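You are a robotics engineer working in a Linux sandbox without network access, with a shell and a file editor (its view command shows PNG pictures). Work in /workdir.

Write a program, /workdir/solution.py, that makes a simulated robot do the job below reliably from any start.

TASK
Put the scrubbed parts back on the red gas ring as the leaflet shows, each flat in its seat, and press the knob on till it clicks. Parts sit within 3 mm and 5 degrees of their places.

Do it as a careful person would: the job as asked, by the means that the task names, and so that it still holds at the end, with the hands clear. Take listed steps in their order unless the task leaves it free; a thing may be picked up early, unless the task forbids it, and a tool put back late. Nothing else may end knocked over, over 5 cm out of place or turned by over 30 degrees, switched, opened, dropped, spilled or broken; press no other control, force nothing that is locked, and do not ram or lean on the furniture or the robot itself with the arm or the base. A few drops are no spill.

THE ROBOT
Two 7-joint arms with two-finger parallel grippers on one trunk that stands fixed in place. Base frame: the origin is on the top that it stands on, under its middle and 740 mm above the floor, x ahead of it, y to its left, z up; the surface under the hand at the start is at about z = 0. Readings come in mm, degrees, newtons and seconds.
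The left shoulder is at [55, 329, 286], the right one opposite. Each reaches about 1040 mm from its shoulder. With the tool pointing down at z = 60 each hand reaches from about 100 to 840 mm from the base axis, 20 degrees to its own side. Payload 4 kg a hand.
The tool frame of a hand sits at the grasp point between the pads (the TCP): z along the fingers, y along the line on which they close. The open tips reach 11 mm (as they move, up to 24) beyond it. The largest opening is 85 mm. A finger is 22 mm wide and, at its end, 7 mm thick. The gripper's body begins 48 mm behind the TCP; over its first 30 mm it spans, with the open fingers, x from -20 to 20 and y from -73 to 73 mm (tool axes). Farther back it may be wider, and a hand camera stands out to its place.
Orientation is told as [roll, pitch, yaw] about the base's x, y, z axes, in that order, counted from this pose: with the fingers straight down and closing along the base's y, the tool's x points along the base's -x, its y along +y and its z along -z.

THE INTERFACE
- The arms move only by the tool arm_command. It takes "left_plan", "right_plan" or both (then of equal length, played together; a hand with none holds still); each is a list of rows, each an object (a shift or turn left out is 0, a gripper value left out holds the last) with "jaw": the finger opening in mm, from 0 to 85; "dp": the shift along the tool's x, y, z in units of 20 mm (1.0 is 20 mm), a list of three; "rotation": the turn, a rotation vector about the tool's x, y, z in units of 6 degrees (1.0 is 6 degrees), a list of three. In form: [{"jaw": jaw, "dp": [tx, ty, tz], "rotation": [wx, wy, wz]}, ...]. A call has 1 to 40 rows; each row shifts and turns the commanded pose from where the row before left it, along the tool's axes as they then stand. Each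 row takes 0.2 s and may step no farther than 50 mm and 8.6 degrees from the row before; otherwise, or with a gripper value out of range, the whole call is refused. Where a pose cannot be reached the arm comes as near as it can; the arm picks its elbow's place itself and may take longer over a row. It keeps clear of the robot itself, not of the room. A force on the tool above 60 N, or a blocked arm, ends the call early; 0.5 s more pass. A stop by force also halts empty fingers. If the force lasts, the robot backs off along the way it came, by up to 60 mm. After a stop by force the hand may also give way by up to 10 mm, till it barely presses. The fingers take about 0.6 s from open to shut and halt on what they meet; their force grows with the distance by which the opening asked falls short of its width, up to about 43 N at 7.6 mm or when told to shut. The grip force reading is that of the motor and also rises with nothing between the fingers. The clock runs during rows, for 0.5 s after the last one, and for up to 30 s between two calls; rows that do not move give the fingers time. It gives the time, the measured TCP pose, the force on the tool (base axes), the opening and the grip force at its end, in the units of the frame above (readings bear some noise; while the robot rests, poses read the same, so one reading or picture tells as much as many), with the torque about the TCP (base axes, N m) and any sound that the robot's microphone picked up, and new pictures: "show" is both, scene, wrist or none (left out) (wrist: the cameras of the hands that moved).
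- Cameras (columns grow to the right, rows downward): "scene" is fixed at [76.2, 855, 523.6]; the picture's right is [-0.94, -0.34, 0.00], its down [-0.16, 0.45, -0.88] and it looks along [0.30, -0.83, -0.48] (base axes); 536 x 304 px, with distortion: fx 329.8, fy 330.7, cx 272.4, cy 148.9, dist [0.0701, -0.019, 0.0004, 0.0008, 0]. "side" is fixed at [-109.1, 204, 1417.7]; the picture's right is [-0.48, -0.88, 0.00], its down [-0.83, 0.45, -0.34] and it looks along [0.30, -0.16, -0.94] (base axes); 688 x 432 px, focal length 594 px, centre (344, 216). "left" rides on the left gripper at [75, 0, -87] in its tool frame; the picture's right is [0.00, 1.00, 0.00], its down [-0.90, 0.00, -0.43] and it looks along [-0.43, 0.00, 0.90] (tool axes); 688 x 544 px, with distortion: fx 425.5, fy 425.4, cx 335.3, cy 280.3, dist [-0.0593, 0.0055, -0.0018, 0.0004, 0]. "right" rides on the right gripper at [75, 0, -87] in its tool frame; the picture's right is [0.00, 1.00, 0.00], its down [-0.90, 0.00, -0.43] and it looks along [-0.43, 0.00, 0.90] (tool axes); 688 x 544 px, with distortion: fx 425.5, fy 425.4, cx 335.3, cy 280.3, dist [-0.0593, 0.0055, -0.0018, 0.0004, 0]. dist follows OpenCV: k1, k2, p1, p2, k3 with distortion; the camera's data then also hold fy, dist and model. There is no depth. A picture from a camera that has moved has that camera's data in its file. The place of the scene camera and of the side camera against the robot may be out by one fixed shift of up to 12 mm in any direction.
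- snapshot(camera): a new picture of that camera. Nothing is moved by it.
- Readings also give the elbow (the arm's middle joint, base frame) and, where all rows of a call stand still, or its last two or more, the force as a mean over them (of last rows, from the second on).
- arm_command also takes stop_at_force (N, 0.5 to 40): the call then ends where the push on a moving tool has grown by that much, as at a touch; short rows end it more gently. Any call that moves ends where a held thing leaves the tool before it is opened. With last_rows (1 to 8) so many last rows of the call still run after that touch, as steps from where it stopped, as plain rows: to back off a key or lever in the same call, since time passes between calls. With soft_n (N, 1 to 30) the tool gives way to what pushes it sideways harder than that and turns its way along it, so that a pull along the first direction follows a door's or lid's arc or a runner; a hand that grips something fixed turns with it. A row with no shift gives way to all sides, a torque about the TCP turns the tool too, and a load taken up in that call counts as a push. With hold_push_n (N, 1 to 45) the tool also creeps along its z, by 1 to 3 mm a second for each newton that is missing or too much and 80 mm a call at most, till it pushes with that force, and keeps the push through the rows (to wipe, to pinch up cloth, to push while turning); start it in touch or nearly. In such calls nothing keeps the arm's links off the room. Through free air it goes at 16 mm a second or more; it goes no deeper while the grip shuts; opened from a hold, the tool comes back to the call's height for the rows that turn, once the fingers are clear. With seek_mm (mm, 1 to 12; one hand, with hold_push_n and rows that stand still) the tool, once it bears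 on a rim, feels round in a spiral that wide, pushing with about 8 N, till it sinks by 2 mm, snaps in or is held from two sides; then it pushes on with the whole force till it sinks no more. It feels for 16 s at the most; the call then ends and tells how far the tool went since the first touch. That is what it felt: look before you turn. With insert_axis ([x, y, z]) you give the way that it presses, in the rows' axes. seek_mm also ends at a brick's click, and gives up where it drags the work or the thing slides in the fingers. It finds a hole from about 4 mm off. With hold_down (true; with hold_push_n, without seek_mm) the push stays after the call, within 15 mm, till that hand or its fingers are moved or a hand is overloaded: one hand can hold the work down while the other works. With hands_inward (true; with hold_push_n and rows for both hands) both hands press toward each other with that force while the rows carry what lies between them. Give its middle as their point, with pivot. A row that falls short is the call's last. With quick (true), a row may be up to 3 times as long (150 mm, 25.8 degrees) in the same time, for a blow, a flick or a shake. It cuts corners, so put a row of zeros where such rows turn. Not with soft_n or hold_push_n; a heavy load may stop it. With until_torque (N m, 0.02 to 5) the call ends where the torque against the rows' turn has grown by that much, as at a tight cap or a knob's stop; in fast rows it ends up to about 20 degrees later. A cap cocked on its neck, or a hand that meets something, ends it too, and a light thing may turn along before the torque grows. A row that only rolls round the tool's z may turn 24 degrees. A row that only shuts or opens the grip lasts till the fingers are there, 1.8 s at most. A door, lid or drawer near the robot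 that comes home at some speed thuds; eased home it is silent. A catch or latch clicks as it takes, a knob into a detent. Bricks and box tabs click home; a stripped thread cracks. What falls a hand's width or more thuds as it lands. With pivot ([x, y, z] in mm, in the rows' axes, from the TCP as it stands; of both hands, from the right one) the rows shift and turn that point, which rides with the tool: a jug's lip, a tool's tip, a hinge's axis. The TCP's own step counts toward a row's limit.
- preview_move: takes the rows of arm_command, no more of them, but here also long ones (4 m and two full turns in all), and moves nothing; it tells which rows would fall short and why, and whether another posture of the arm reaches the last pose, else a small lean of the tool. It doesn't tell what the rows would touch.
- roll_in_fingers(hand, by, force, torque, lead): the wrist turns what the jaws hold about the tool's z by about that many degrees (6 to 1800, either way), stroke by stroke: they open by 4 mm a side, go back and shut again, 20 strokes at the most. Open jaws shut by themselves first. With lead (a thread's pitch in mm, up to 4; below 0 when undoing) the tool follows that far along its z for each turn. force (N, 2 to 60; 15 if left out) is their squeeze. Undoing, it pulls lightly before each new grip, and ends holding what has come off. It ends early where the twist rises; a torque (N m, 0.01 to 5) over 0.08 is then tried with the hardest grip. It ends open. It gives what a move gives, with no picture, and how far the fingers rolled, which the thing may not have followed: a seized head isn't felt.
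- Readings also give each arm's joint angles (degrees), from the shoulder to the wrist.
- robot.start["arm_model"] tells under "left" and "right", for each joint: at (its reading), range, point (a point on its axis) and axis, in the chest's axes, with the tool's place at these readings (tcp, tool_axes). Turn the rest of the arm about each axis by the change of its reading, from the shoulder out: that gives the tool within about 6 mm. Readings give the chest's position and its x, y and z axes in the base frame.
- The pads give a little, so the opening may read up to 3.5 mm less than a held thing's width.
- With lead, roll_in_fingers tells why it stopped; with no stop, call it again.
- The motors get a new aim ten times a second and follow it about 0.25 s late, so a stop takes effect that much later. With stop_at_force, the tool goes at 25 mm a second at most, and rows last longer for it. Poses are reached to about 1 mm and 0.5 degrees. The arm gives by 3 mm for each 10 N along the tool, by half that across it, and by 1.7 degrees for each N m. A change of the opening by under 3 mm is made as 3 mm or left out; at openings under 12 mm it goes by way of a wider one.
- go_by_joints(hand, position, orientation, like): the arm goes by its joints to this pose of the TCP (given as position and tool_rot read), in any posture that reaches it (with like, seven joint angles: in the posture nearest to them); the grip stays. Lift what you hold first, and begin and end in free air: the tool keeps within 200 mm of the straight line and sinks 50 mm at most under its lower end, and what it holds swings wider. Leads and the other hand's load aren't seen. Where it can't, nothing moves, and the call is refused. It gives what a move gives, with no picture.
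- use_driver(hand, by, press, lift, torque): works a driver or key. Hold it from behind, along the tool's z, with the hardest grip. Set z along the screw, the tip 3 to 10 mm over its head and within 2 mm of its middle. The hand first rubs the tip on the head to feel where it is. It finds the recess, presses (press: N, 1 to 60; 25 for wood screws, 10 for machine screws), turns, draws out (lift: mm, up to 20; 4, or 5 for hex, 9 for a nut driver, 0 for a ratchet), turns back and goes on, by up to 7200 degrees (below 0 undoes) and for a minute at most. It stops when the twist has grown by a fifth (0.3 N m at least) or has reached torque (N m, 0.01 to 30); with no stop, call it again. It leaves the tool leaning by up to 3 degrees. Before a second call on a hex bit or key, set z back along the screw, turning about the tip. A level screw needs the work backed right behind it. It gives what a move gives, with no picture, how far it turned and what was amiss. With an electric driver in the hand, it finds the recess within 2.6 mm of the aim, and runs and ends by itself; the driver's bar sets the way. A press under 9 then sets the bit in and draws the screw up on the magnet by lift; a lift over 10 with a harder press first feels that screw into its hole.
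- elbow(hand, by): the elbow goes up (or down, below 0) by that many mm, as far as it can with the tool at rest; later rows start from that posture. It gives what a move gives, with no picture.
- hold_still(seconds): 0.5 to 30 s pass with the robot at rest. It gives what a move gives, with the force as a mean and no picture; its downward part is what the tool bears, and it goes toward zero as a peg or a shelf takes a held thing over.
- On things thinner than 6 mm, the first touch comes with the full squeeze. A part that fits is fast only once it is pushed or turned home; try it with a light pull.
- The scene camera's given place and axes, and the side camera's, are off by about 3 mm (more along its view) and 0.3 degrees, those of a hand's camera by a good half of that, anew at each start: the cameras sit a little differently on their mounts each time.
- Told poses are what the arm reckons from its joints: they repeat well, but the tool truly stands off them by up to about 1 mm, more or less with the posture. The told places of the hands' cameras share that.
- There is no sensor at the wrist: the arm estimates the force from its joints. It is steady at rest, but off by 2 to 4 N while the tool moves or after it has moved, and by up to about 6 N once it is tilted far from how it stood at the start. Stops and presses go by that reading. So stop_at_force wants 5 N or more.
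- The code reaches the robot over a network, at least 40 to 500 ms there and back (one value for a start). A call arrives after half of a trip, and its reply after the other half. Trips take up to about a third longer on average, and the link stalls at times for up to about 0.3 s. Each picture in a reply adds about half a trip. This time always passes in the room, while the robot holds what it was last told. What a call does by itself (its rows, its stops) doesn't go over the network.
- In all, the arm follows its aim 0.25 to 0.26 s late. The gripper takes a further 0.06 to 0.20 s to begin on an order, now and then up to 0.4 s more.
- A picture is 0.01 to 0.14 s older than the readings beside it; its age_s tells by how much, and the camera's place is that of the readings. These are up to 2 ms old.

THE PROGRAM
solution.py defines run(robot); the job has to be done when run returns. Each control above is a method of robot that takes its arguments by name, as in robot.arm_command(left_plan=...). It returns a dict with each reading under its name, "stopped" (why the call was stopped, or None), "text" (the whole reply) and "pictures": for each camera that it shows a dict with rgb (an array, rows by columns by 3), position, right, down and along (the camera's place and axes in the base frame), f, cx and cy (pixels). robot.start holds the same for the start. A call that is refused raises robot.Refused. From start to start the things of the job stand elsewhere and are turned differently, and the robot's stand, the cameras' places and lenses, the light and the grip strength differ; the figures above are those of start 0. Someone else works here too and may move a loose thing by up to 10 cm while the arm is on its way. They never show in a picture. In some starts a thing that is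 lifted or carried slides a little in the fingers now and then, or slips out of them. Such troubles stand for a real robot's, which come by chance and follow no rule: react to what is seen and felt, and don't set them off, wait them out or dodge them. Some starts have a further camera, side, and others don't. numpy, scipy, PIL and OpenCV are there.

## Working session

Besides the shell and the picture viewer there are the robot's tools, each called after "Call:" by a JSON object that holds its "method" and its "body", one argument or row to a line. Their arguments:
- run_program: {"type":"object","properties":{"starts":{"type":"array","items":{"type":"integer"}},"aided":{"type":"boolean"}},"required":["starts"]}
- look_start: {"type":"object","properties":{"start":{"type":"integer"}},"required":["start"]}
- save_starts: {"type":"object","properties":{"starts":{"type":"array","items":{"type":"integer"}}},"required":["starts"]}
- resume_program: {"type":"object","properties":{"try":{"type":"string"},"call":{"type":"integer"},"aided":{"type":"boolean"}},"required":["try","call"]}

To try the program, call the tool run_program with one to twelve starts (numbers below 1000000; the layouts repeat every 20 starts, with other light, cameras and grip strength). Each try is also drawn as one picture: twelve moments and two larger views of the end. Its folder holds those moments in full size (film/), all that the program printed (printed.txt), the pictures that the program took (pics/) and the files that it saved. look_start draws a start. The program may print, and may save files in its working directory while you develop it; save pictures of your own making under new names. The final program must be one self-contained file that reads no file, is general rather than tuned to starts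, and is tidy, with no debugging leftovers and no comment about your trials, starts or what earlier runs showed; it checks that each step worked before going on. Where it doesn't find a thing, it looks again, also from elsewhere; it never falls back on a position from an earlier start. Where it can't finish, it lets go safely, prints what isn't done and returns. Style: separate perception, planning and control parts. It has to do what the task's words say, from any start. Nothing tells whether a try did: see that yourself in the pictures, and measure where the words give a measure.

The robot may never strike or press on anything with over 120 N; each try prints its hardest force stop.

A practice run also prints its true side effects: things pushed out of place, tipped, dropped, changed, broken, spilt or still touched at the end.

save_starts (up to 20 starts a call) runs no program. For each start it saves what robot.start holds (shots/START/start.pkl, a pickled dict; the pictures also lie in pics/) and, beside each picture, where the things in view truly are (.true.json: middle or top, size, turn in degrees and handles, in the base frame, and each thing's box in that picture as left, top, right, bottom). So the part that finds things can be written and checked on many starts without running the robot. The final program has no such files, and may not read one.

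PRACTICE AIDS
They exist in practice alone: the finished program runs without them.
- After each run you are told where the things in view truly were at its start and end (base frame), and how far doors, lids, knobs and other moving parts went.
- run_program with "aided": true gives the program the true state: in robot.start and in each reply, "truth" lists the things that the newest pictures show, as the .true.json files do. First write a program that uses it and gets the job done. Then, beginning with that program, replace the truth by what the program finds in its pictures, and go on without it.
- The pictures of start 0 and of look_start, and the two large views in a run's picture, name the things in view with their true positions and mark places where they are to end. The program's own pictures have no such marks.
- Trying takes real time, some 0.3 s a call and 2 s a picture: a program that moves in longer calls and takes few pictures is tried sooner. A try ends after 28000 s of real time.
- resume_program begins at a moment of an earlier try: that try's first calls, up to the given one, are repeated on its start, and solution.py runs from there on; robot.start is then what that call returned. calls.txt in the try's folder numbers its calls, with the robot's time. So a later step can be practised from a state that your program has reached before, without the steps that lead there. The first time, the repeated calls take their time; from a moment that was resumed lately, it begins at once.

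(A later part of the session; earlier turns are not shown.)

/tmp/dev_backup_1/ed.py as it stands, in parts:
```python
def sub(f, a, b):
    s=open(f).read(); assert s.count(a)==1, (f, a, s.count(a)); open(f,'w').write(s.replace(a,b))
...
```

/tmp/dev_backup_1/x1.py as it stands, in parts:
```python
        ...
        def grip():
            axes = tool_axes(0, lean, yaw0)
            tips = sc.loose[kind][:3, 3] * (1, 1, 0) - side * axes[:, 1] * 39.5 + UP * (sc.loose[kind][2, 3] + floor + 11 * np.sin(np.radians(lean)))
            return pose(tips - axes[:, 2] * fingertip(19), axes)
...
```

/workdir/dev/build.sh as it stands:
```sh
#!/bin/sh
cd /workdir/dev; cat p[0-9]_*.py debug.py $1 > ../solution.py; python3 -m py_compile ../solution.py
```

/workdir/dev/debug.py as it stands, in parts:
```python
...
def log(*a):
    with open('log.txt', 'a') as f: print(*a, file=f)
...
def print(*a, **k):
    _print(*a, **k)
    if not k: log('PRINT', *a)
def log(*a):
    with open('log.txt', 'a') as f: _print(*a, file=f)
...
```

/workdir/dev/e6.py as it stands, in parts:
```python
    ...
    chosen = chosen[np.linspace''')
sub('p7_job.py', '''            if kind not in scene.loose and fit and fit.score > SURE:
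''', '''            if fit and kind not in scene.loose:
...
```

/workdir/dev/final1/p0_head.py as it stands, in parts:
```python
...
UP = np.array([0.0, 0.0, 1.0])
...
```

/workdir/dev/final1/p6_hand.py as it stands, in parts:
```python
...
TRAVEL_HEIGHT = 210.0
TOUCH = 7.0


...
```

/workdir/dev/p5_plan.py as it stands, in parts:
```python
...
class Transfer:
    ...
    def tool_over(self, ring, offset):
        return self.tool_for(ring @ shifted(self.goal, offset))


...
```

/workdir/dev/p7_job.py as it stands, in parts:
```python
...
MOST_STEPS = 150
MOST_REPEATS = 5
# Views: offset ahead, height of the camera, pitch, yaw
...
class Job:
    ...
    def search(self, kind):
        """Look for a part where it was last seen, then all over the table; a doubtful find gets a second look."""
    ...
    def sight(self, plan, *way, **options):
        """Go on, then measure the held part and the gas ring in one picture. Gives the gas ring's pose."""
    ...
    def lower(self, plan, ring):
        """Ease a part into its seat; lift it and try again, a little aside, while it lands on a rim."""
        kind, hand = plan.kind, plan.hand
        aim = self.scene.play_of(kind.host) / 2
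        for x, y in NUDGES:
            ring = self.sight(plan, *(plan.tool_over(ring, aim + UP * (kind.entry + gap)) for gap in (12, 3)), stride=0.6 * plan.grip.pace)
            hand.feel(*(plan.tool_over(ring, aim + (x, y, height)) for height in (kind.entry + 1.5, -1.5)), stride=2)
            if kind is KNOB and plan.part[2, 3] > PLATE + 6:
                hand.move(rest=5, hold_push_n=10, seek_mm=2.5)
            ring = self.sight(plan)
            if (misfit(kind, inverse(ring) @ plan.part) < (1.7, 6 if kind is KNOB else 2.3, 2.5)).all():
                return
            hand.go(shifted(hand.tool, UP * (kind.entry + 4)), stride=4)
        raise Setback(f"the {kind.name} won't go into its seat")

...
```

```bash
cd /workdir; sed -n 575,668p runs/020_start43/log.txt | cut -c1-250; echo ......; sed -n 1243,1308p runs/020_start43/log.txt | grep -v "^  \[view" | cut -c1-250
```

```text
== install pan support
PLAN pan support right part [ 434.88 -289.26    4.26] yaw 11.37 tilt 0.15 tool yaw -79 slant 0 lean 0 open 18.5 True 0.0s
  [l t=507.6 [348.9, 500.2, 239.3] [0.1, 0.2, 80.0] err [-1.1, 0.2, -0.7, -0.2, 0.1, -0.0] F [-0.7, -3.4, 0.9] jaw 85.2 0.1 J [-61, 11, -35, 110, 7, 61, 123]   ]
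  [r t=510.1 [444.2, -334.5, 130.5] [0.3, -0.1, -78.5] err [0.4, 0.8, 0.3, -0.0, -0.2, 0.1] F [1.0, 2.3, 0.1] jaw 19.2 0.1 J [-9, 24, -12, 113, 7, 43, 95]   ]
  [view 93 right t=510.1 cpu=40] TRUE pan support [434.0, -290.0, 42.0] tilt 0
    fit pan support 0.88 0.8 162 [ 435.57 -289.16    4.22] yaw 11.30 tilt 0.15 [ 0.69  0.1  -0.05 -0.01  0.   -0.08]
    fit pan support 0.48 0.36 44 [ 437.92 -287.37   76.77] yaw -104.62 tilt 178.87 [ 2.55  1.75 -3.14  0.85  0.92 -0.41]
  [r t=511.5 [443.8, -335.0, 115.7] [0.0, 0.0, -78.8] err [-0.7, 0.2, -0.5, 0.0, 0.1, -0.1] F [0.3, 1.1, 0.9] jaw 18.9 0.0 J [-9, 26, -11, 114, 8, 40, 95]   ]
  [view 94 right t=511.5 cpu=40] TRUE pan support [434.0, -290.0, 42.0] tilt 0
    fit pan support 0.88 0.79 150 [ 435.23 -289.12    3.84] yaw 11.31 tilt 0.12 [-0.34  0.04 -0.38 -0.02  0.04  0.02]
    fit pan support 0.45 0.37 32 [ 436.31 -286.56   75.51] yaw 19.81 tilt 179.89 [ 1.23  2.49 -4.03  0.08  0.    0.02]
  [r t=514.5 [444.4, -335.6, 80.8] [0.0, 0.0, -78.8] err [0.1, -0.5, -0.4, 0.0, 0.1, -0.1] F [-0.9, 0.8, -0.5] jaw 18.9 0.1 J [-8, 30, -10, 116, 9, 34, 93]   ]
  [r t=516.2 [444.3, -335.7, 82.1] [0.0, 0.0, -78.7] err [-0.1, -0.1, 1.3, 0.0, 0.0, 0.1] F [-1.1, 0.5, 0.0] jaw 7.5 23.3 J [-8, 30, -10, 116, 9, 35, 94]   ]
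== lift pan support
  [r t=519.7 [444.2, -335.4, 184.7] [0.1, -0.1, -78.7] err [-0.1, 0.3, -0.4, -0.1, -0.1, 0.0] F [-0.3, 1.4, -5.2] jaw 7.5 23.4 J [-11, 19, -13, 108, 6, 53, 97]   ]
  [view 95 right t=519.7 cpu=41] TRUE pan support [435.0, -290.0, 144.0] tilt 0
    held pan support 0.85 [ 435.91 -289.25  106.19] yaw 11.26 tilt 0.33 [ 0.76  0.16 -1.16 -0.16 -0.11 -0.04]
  [r t=531.8 [358.2, -26.9, 295.2] [0.1, 0.5, -90.5] err [-0.5, -0.8, 0.1, 0.3, -0.2, 0.2] F [0.2, 1.3, -5.2] jaw 7.5 24.1 J [27, 18, -25, 88, 8, 74, 36]   ]
  [view 96 right t=531.8 cpu=41] TRUE pan support [359.0, 20.0, 255.0] tilt 0
    held pan support 0.86 [359.17  20.84 217.31] yaw -0.58 tilt 0.21 [-0.35  0.05  0.13 -0.17  0.03 -0.04]
    ring 0.77 [-0.5   0.45 -0.39 -0.01 -0.01 -0.3 ]
== lower pan support
  [r t=539.1 [358.0, -34.1, 151.1] [-0.1, -0.3, -90.9] err [-0.3, -8.2, 3.5, -0.6, 0.1, 0.0] F [-3.0, -14.6, 8.7] jaw 7.5 24.0 J [29, 28, -22, 104, 13, 51, 32]   ]
PRINT Setback: the right arm fell short
== set_down
  [r t=540.4 [358.0, -34.2, 151.0] [-0.1, -0.3, -90.9] err [0.0, -0.1, -0.1, 0.0, 0.0, 0.0] F [-2.9, -14.4, 8.3] jaw 7.5 23.5 J [29, 28, -22, 104, 13, 51, 32]   ]
== lift pan support
  [r t=545.0 [358.5, -26.4, 291.4] [0.0, -0.1, -90.8] err [0.5, 7.8, -3.6, 0.2, -0.1, 0.1] F [1.2, 1.8, -5.3] jaw 7.5 24.1 J [27, 19, -25, 88, 8, 74, 36]   ]
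PRINT Setback: the right arm fell short
== set_down
  [r t=546.5 [358.5, -26.4, 291.3] [0.0, -0.1, -90.8] err [0.0, 0.0, -0.1, 0.0, 0.0, 0.0] F [1.2, 1.8, -5.2] jaw 7.5 24.0 J [27, 19, -25, 88, 8, 74, 36]   ]
== lift pan support
  [r t=547.6 [358.7, -25.9, 295.2] [0.0, -0.1, -90.8] err [0.2, 0.5, 0.1, 0.0, 0.0, 0.0] F [1.2, 1.9, -5.3] jaw 7.5 23.6 J [27, 19, -25, 88, 8, 75, 36]   ]
  [view 97 right t=547.6 cpu=41] TRUE pan support [359.0, 14.0, 249.0] tilt 11
    held pan support 0.82 [359.54   7.25 211.32] yaw -1.08 tilt 11.16 [ -0.23 -13.77  -5.5  -10.7    0.34  -0.21]
  [r t=557.2 [349.2, -380.5, 238.6] [-0.1, 0.2, -90.8] err [-0.8, -0.5, -1.4, 0.3, 0.1, 0.0] F [1.4, 1.8, -4.3] jaw 7.5 23.7 J [-13, 3, -2, 117, 0, 60, 99]   ]
  [r t=562.6 [402.4, -344.0, 187.1] [0.0, 11.1, -89.5] err [-0.5, 0.2, 0.5, 0.0, 0.2, 0.2] F [0.6, 1.3, -5.3] jaw 7.5 23.6 J [-19, 15, -8, 115, -11, 53, 108]   ]
  [view 98 right t=562.6 cpu=46] TRUE pan support [402.0, -325.0, 129.0] tilt 45
    held pan support 0.8 [ 402.92 -351.79  101.84] yaw 0.16 tilt 44.59 [  0.57 -56.61  -9.42 -44.63  -0.36  -0.02]
  [r t=571.1 [402.7, -350.4, 125.3] [0.7, 47.1, -89.3] err [-0.2, -0.6, 0.2, 0.1, -0.3, -0.1] F [2.8, -1.4, -2.4] jaw 8.1 23.4 J [-46, 41, -14, 111, -33, 62, 148]   ]
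  [r t=574.8 [403.1, -350.2, 75.4] [0.6, 47.1, -89.4] err [0.4, 0.2, 75.4, -0.0, 0.1, -0.0] F [2.7, -1.3, 0.1] jaw 8.1 23.4 J [-46, 48, -15, 111, -33, 56, 151] stopped in row 15 (right hand): the force on the tool changed by as much as was asked; the
== release pan support
  [r t=576.5 [403.1, -350.2, 75.4] [0.6, 47.1, -89.4] err [0.0, 0.0, 0.0, 0.0, 0.0, 0.0] F [2.4, -0.9, -0.2] jaw 11.2 0.0 J [-46, 48, -15, 111, -33, 56, 151]   ]
  [r t=578.6 [402.9, -349.8, 106.1] [0.6, 47.0, -89.4] err [-0.2, 0.4, -0.0, -0.1, -0.0, 0.0] F [3.2, -0.3, -0.2] jaw 11.6 0.0 J [-46, 43, -15, 111, -33, 59, 148]   ]
  [r t=579.8 [403.1, -350.3, 136.2] [0.7, 47.0, -89.3] err [0.0, -0.1, 0.1, -0.1, -0.1, 0.0] F [2.7, 0.0, 0.5] jaw 85.2 0.1 J [-47, 40, -16, 110, -32, 63, 146]   ]
  [view 99 right t=579.8 cpu=51] TRUE pan support [403.0, -294.0, 42.0] tilt 0
    fit pan support 0.37 0.29 7 [ 403.07 -306.53    4.49] yaw 0.29 tilt 9.54 [-0.89 -0.15  2.64 -0.95  0.45  0.4 ]
== search pan support
  [r t=582.9 [374.5, -256.1, 222.5] [-0.2, -10.0, -59.8] err [-0.3, -0.2, 0.3, -0.1, 0.2, 0.2] F [-0.7, 2.4, 0.5] jaw 85.2 0.1 J [-1, 9, -26, 116, 16, 56, 86]   ]
  [r t=583.8 [374.6, -256.3, 222.3] [-0.2, -9.9, -59.9] err [0.1, -0.2, -0.2, 0.1, 0.1, -0.1] F [-0.6, 2.4, 0.6] jaw 85.2 0.1 J [-1, 9, -26, 116, 16, 56, 86]   ]
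  [view 100 right t=583.8 cpu=51] TRUE pan support [403.0, -294.0, 42.0] tilt 0
  [r t=586.5 [389.2, -363.4, 221.8] [0.2, 20.2, -104.8] err [0.4, -0.4, -0.3, 0.1, -0.2, 0.1] F [1.7, 0.6, -0.1] jaw 85.2 0.0 J [-33, 11, -10, 116, -21, 58, 111]   ]
  [r t=587.4 [389.2, -363.1, 221.9] [0.2, 20.1, -104.7] err [0.0, 0.3, 0.1, -0.1, 0.0, 0.1] F [1.7, 0.7, -0.1] jaw 85.2 0.1 J [-33, 11, -10, 116, -21, 58, 110]   ]
  [view 101 right t=587.4 cpu=51] TRUE pan support [403.0, -294.0, 42.0] tilt 0
  [r t=590.6 [460.5, -290.9, 222.3] [0.3, -10.1, -165.1] err [0.3, 0.4, 0.1, -0.3, 0.0, -0.0] F [0.5, 0.3, 1.0] jaw 85.2 0.1 J [17, 25, 15, 93, -4, 73, 14]   ]
  [r t=591.6 [460.3, -291.0, 222.4] [0.3, -10.0, -165.1] err [-0.2, -0.1, 0.1, 0.0, -0.1, 0.0] F [0.5, 0.3, 1.0] jaw 85.2 0.0 J [17, 25, 15, 93, -4, 73, 14]   ]
  [view 102 right t=591.6 cpu=51] TRUE pan support [403.0, -294.0, 42.0] tilt 0
    fit pan support 0.85 0.79 691 [ 403.65 -293.7     3.67] yaw 0.12 tilt 0.10 [-0.31  0.68 -3.03 -0.05 -0.09  0.12]
    fit pan support 0.85 0.79 691 [ 403.65 -293.7     3.67] yaw 0.12 tilt 0.10 [-0. -0. -0.  0. -0. -0.]
    fit pan support 0.46 0.29 157 [ 403.67 -302.79    3.73] yaw 0.17 tilt 0.20 [-0.29 15.6  -2.97 -0.19 -0.06  0.17]
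    fit pan support 0.6 0.35 362 [ 403.55 -293.51   71.96] yaw 43.80 tilt 179.83 [ -0.41  -3.13 -11.74  -0.16  -0.06   0.12]
    fit pan support 0.6 0.35 356 [ 403.57 -293.51   71.95] yaw 39.80 tilt 179.83 [ 0.01 -0.   -0.01 -0.    0.01 -0.  ]
  BOOK pan support [ 403.65 -293.7     3.67] yaw 0.12 tilt 0.10
FOUND pan support [ 404. -294.   42.] tilt 0; true ([403.0, -294.0, 42.0], 0)
== inspect
  [r t=599.4 [317.0, 22.0, 232.7] [0.2, -9.9, -0.3] err [0.6, 0.5, 1.0, 0.2, 0.1, -0.3] F [1.6, 1.9, 0.5] jaw 85.2 0.0 J [40, 20, -26, 100, 20, 59, 105]   ]
  [r t=600.4 [317.0, 21.7, 232.5] [0.2, -9.8, -0.4] err [0.0, -0.3, -0.2, 0.0, 0.1, -0.1] F [1.7, 1.9, 0.5] jaw 85.2 0.0 J [40, 20, -26, 100, 20, 59, 105]   ]
  [view 103 right t=600.4 cpu=53] TRUE pan support [403.0, -294.0, 42.0] tilt 0
  [r t=603.4 [362.5, -24.9, 222.8] [0.1, 20.0, -60.0] err [0.6, 0.2, 0.6, 0.0, -0.1, -0.0] F [1.1, -0.9, -0.2] jaw 85.2 0.1 J [16, 22, -21, 101, -15, 57, 93]   ]
  [r t=604.4 [362.3, -24.8, 222.8] [0.1, 20.0, -59.9] err [-0.2, 0.1, 0.0, 0.0, 0.0, 0.1] F [1.1, -0.8, -0.2] jaw 85.2 0.0 J [16, 22, -21, 101, -15, 57, 93]   ]
  [view 104 right t=604.4 cpu=53] TRUE pan support [403.0, -294.0, 42.0] tilt 0
  [r t=607.4 [343.8, 37.4, 231.8] [0.0, -10.0, -120.2] err [-0.4, -0.1, 0.1, -0.0, 0.0, -0.2] F [-1.0, 1.6, 0.3] jaw 85.2 0.1 J [53, 32, 0, 78, 1, 80, 7]   ]
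  [r t=608.4 [343.7, 37.2, 231.9] [-0.1, -10.0, -120.1] err [-0.1, -0.2, 0.1, 0.0, 0.1, 0.1] F [-0.9, 1.6, 0.3] jaw 85.2 0.0 J [53, 32, 0, 78, 1, 80, 7]   ]
  [view 105 right t=608.4 cpu=53] TRUE pan support [403.0, -294.0, 42.0] tilt 0
    ring 0.74 [-0.39  0.67  0.02  0.03 -0.17 -0.24]
    misfit burner cap [1.03 0.   0.  ] [1.01 0.2  0.  ]
    fit burner cap 0.64 0.58 73 [360.21  21.84 113.08] yaw -0.77 tilt 0.67 [-0.77  0.44  0.08  0.18 -0.65  0.  ]
    ring 0.74 [-0.39  0.67  0.02  0.03 -0.17 -0.24]
    misfit burner cap [0.98 0.23 0.  ] [0.98 0.04 0.06]
    misfit small crown [1.36 0.   0.  ] [1.32 0.35 0.  ]
    misfit cover ring [1.66 0.   0.  ] [1.45 0.82 0.  ]
    fit cover ring 0.67 0.65 208 [360.46  19.32  98.83] yaw -0.93 tilt 0.29 [-0.97 -2.69 -0.17  0.29 -0.01  0.  ]
    ring 0.74 [-0.39  0.67  0.02  0.03 -0.17 -0.24]
    misfit cover ring [2.77 0.46 0.  ] [ 1.22 -2.48 -0.2 ]
    misfit large crown [1.16 0.   0.  ] [1.15 0.13 0.  ]
    fit large crown 0.69 0.57 62 [360.31  20.6   85.13] yaw -90.38 tilt 4.04 [-0.81 -0.72  0.13 -1.05 -3.9   0.01]
    ring 0.74 [-0.39  0.67  0.02  0.03 -0.17 -0.24]
    misfit large crown [1.58 3.29 0.  ] [ 1.01 -1.21  0.11]
    misfit burner base [0.44 0.   0.  ] [ 0.35 -0.26  0.  ]
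    misfit drip dish [0.7 0.  0. ] [0.6  0.35 0.  ]
    fit drip dish 0.79 0.75 287 [359.29  20.54  61.91] yaw -0.31 tilt 0.31 [-1.28 -1.   -0.09  0.23 -0.22 -0.  ]
    ring 0.74 [-0.39  0.67  0.02  0.03 -0.17 -0.24]
    misfit drip dish [1.3  0.41 0.  ] [-0.07 -1.3  -0.12]
== put_aside burner cap
......
== lift pan support
  [r t=1094.3 [406.3, -431.9, 184.9] [0.2, 1.1, -87.8] err [-0.3, 0.6, -0.8, -0.1, 0.1, -0.1] F [1.0, 0.7, -5.2] jaw 7.5 23.7 J [-16, 16, 1, 113, -2, 52, 111]   ]
    held pan support 0.87 [ 405.32 -382.63  107.96] yaw 2.08 tilt 1.17 [ 0.61  0.82 -0.59  0.04 -0.08 -0.12]
  [r t=1108.7 [357.9, -27.5, 298.1] [0.1, 0.5, -90.2] err [-1.0, -1.0, 2.5, 0.5, -0.2, 0.4] F [1.1, 0.5, -5.4] jaw 7.5 23.5 J [31, 18, -19, 88, 6, 75, 39]   ]
    held pan support 0.86 [358.81  21.32 220.4 ] yaw -0.25 tilt 0.44 [-0.04  0.36 -0.24 -0.1   0.13  0.08]
    ring 0.78 [-0.57  0.84 -0.5  -0.04 -0.03 -0.26]
== lower pan support
  [r t=1116.3 [359.0, -35.9, 149.4] [0.1, -1.1, -91.1] err [1.1, -9.8, 1.8, -1.1, 0.0, -0.2] F [0.7, -13.9, 6.3] jaw 7.5 23.9 J [33, 27, -17, 104, 11, 51, 34]   ]
PRINT Setback: the right arm fell short
== set_down
  [r t=1117.6 [359.0, -35.9, 149.4] [0.1, -1.1, -91.1] err [0.0, 0.0, 0.0, 0.0, 0.0, 0.0] F [1.0, -13.8, 5.8] jaw 7.5 23.9 J [33, 27, -17, 104, 11, 51, 34]   ]
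== lift pan support
  [r t=1122.4 [357.5, -28.9, 294.2] [0.2, -0.7, -90.9] err [-1.5, 7.0, -1.6, 0.4, -0.1, 0.2] F [0.9, 2.3, -4.0] jaw 7.5 23.6 J [32, 18, -20, 88, 7, 75, 37]   ]
PRINT Setback: the right arm fell short
== set_down
  [r t=1123.6 [357.5, -28.9, 294.0] [0.2, -0.7, -90.9] err [0.0, 0.0, -0.2, 0.0, 0.0, 0.0] F [0.9, 2.4, -4.0] jaw 7.5 24.1 J [32, 18, -20, 88, 7, 75, 37]   ]
== lift pan support
  [r t=1124.8 [357.7, -28.6, 296.1] [0.2, -0.7, -90.9] err [0.2, 0.3, 0.2, 0.0, 0.0, 0.0] F [1.8, 2.4, -4.0] jaw 7.5 23.6 J [31, 18, -20, 88, 7, 75, 37]   ]
    held pan support 0.85 [358.94   6.44 211.29] yaw -1.14 tilt 9.42 [ -0.38 -12.13  -6.11  -8.65   0.21  -0.2 ]
  [r t=1135.0 [349.4, -380.1, 237.8] [0.4, -0.5, -91.2] err [-0.6, -0.1, -2.2, 0.2, -0.2, -0.3] F [-0.2, 1.9, -5.4] jaw 7.5 23.8 J [-6, 3, 3, 118, 0, 59, 98]   ]
  [r t=1140.4 [403.2, -343.5, 187.1] [0.2, 8.6, -89.9] err [0.3, 0.4, 0.0, -0.1, -0.1, -0.1] F [0.8, 1.0, -5.1] jaw 7.5 23.2 J [-16, 15, -8, 115, -8, 52, 104]   ]
    held pan support 0.84 [ 403.41 -296.54  108.62] yaw -0.18 tilt 1.22 [-0.4  -1.34 -0.45 -1.1   0.12 -0.04]
  [r t=1144.4 [403.3, -343.8, 115.1] [0.1, 9.8, -89.4] err [0.2, 0.3, -1.1, -0.0, 0.2, 0.3] F [1.4, 0.5, -4.4] jaw 7.5 24.0 J [-18, 23, -8, 121, -10, 38, 109]   ]
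  [r t=1147.3 [403.9, -344.3, 81.5] [0.4, 10.6, -89.4] err [0.6, -0.5, 81.5, 0.8, -0.3, -0.1] F [0.6, 0.6, -1.9] jaw 7.5 23.5 J [-19, 28, -10, 123, -11, 32, 111] stopped in row 11 (right hand): the force on the tool changed by as much as was asked; t
== release pan support
  [r t=1148.9 [403.9, -344.3, 81.5] [0.2, 10.1, -89.4] err [0.0, 0.0, 0.0, -0.5, 0.2, 0.0] F [0.6, 1.1, 1.3] jaw 11.2 0.0 J [-18, 28, -9, 123, -11, 32, 110]   ]
  [r t=1151.0 [403.6, -343.2, 112.4] [0.2, 10.1, -89.4] err [-0.3, 1.1, 0.2, 0.0, 0.0, 0.0] F [1.0, 0.2, -0.6] jaw 11.2 0.0 J [-18, 24, -9, 121, -10, 38, 109]   ]
  [r t=1152.7 [403.6, -345.0, 141.9] [0.4, 10.0, -89.4] err [-0.3, -0.7, -0.3, -0.1, -0.2, -0.0] F [0.9, 1.2, -0.4] jaw 84.8 0.2 J [-19, 20, -9, 119, -10, 43, 108]   ]
    fit pan support 0.88 0.85 202 [ 403.89 -295.61    3.89] yaw 0.28 tilt 0.05 [-0.08 -0.99 -0.82 -0.78  0.07  0.  ]
== inspect
  [r t=1156.6 [317.5, 22.7, 230.5] [-0.5, -9.9, 0.0] err [1.1, 1.2, -1.2, -0.5, 0.1, -0.1] F [0.6, 1.2, 0.0] jaw 84.8 0.1 J [33, 23, -37, 99, 26, 62, 100]   ]
  [r t=1157.6 [317.6, 22.2, 230.6] [-0.4, -9.9, -0.1] err [0.1, -0.5, 0.1, 0.1, -0.0, -0.1] F [0.6, 1.2, 0.0] jaw 84.8 0.0 J [33, 23, -37, 99, 26, 62, 100]   ]
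  [r t=1160.7 [361.7, -24.7, 222.4] [0.1, 20.2, -60.0] err [-0.2, 0.4, 0.2, 0.2, 0.0, -0.0] F [1.2, 0.9, 0.2] jaw 84.8 0.0 J [8, 24, -31, 101, -10, 56, 88]   ]
  [r t=1161.6 [361.8, -24.7, 222.3] [0.1, 20.2, -59.9] err [0.1, 0.0, -0.1, 0.0, 0.0, 0.1] F [1.2, 1.0, 0.1] jaw 84.8 0.1 J [8, 24, -31, 101, -10, 56, 88]   ]
  [r t=1164.7 [344.0, 37.3, 232.0] [-0.2, -10.2, -120.0] err [-0.2, -0.2, 0.3, -0.1, 0.3, -0.0] F [0.4, 1.6, -0.3] jaw 84.8 0.1 J [47, 32, -10, 77, 6, 81, 3]   ]
  [r t=1165.7 [344.0, 37.3, 231.8] [-0.2, -10.2, -119.9] err [0.0, 0.0, -0.2, 0.0, -0.0, 0.1] F [0.4, 1.6, -0.3] jaw 84.8 0.0 J [47, 32, -10, 78, 6, 81, 3]   ]
    ring 0.73 [-0.2   0.63 -0.08  0.   -0.16 -0.29]
    misfit burner cap [0.68 0.   0.  ] [0.67 0.06 0.  ]
    fit burner cap 0.66 0.6 77 [360.47  18.92 112.81] yaw -0.08 tilt 1.01 [-0.16 -2.34 -0.19 -0.97 -0.28 -0.  ]
    ring 0.73 [-0.2   0.63 -0.08  0.   -0.16 -0.29]
    misfit burner cap [3.1  0.44 0.  ] [ 1.08 -2.9  -0.11]
    misfit small crown [0.36 0.   0.  ] [0.35 0.07 0.  ]
    fit small crown 0.69 0.39 14 [360.49  20.32  91.49] yaw -0.50 tilt 1.23 [ 0.17 -0.94 -0.51  1.02 -0.69 -0.  ]
    ring 0.73 [-0.2   0.63 -0.08  0.   -0.16 -0.29]
    misfit small crown [1.8  0.78 0.  ] [ 1.01 -1.5  -0.43]
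    misfit cover ring [0.79 0.   0.  ] [ 0.67 -0.42  0.  ]
    fit cover ring 0.68 0.65 211 [360.11  18.96  98.55] yaw 89.82 tilt 0.11 [-0.52 -1.81 -0.45  0.08  0.08 -0.  ]
    ring 0.73 [-0.2   0.63 -0.08  0.   -0.16 -0.29]
    misfit cover ring [2.94 0.58 0.  ] [ 0.68 -2.86 -0.37]
    misfit large crown [2.12 0.   0.  ] [ 1.25 -1.71  0.  ]
    fit large crown 0.66 0.55 58 [360.32  20.27  84.93] yaw -90.34 tilt 4.00 [-0.87  0.79 -0.07 -2.45 -3.17 -0.01]
    ring 0.73 [-0.2   0.63 -0.08  0.   -0.16 -0.29]
    misfit large crown [1.76 3.19 0.  ] [ 0.83 -1.55  0.01]
    misfit burner base [0.59 0.   0.  ] [ 0.08 -0.58  0.  ]
    misfit drip dish [1.24 0.   0.  ] [-0.14 -1.23  0.  ]
    fit drip dish 0.78 0.75 282 [359.57  20.58  61.74] yaw 0.63 tilt 0.22 [-0.24  0.6  -0.26 -0.08 -0.2   0.  ]
    ring 0.73 [-0.2   0.63 -0.08  0.   -0.16 -0.29]
    misfit drip dish [1.26 0.31 0.  ] [ 0.01 -1.26 -0.18]
```

```bash
cd /workdir; cat > dev/t32.py <<'E'
import glob,re
for f in sorted(glob.glob('runs/01[6-9]*/log.txt')+glob.glob('runs/02*/log.txt')):
    L=open(f).read().split('\n'); out=[]; cur=None
    slips=sum('left the tool' in l and 'PRINT' in l for l in L)
    for i,l in enumerate(L):
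        if l.startswith('== install') or l.startswith('== put_aside') or l.startswith('== set_down') or l.startswith('== search'):
            cur=None
            if l=='== install pan support': cur=[]; out.append(cur)
        if cur is not None:
            m=re.search(r'jaw (7\.\d|8\.\d) ([\d.]+)',l)
            if m and not cur: cur.append('F'+m[2])
            m=re.search(r'held pan support .* tilt ([\d.]+)',l)
            if m: cur.append(str(round(float(m[1]))))
            if 'PRINT' in l: cur.append('!'+l[15:32])
    print(f[5:-8],'slips',slips,' | '.join(' '.join(c) for c in out))
E
python3 dev/t32.py
```

```text
016_start14 slips 0 F38.3 7 0 0 0
016_start22 slips 1 F22.6 0 0 0 0
016_start24 slips 0 F30.1 0 0 0 0
016_start25 slips 1 F23.1 0 49 !the pan support c | F22.9 !stopped in row 9  | F22.9 1 0 0 0
017_start28 slips 1 F35.6 0 8 1 0
017_start29 slips 0 !the fingers got n | F29.9 0 3 !the pan support i | F29.5 0 0 0 0
017_start30 slips 1 F38.0 0 0 0 0
017_start31 slips 0 F33.0 0 1 0 0
017_start32 slips 0 F28.3 0 0 0 0
017_start33 slips 0 F30.9 0 1 0 0
017_start34 slips 0 F31.9 0 0 0 0
017_start35 slips 1 F33.0 0 1 0 0
018_start36 slips 0 F42.2 0 1 0 0
018_start37 slips 0 F35.9 0 4 0 0
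018_start38 slips 1 F36.8 1 0 0 0
018_start39 slips 0 F35.5 0 0 0 0
018_start40 slips 0 F41.5 0 0 0 0
018_start41 slips 0 F26.0 1 0 0 0
018_start42 slips 0 
018_start43 slips 0 
018_start45 slips 0 F34.5 !INJECTED drop of  | F35.0 1 0 0 0
018_start48 slips 0 F29.7 62 46 !the pan support c | F29.6 1 0 0 0
020_start37 slips 1 F36.2 0 0 0 0
020_start42 slips 0 F26.0 0 0 0 0
020_start43 slips 3 F23.3 0 0 !the right arm fel | F23.3 0 54 !the pan support c | F24.1 47 45 !the pan support c | F24.0 1 0 !the right arm fel
020_start50 slips 0 F36.8 0 0 0 0
020_start51 slips 0 F28.7 !INJECTED drop of  | F28.7 7 0 0 0
020_start52 slips 2 F38.7 !INJECTED drop of  | F38.7 6 0 2 0
020_start53 slips 1 F27.6 16 1 2 0
020_start54 slips 0 F30.7 !INJECTED drop of  | F30.6 1 0 0 0
020_start55 slips 1 F30.1 !INJECTED drop of  | F29.6 50 45 !the pan support c | F29.6 60 45 !the pan support c | F29.7 !stopped in row 10 | F29.5 1 0 0 0
020_start56 slips 1 F42.9 0 0 0 0
```

```bash
cd /workdir/dev; cat > e7.py <<'E'
from ed import sub, between
sub('p7_job.py', '''            ring = self.sight(plan, *(plan.tool_over(ring, aim + UP * (kind.entry + gap)) for gap in (12, 3)), stride=0.6 * plan.grip.pace)
''', '''            approach = [plan.tool_over(ring, aim + UP * (kind.entry + gap)) for gap in (12, 3)]
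            ring = self.sight(plan, *approach, stride=5, stop_at_force=BUMP)
''')
sub('p7_job.py','MOST_REPEATS = 5','MOST_REPEATS = 8')
sub('p6_hand.py','TOUCH = 7.0\n','TOUCH, BUMP = 7.0, 11.0  # forces that end a feeling move and an approach\n')
sub('debug.py','> 1300','> 2000')
E
PYTHONPATH=. python3 e7.py; sh build.sh
```

```text
(no output)
```

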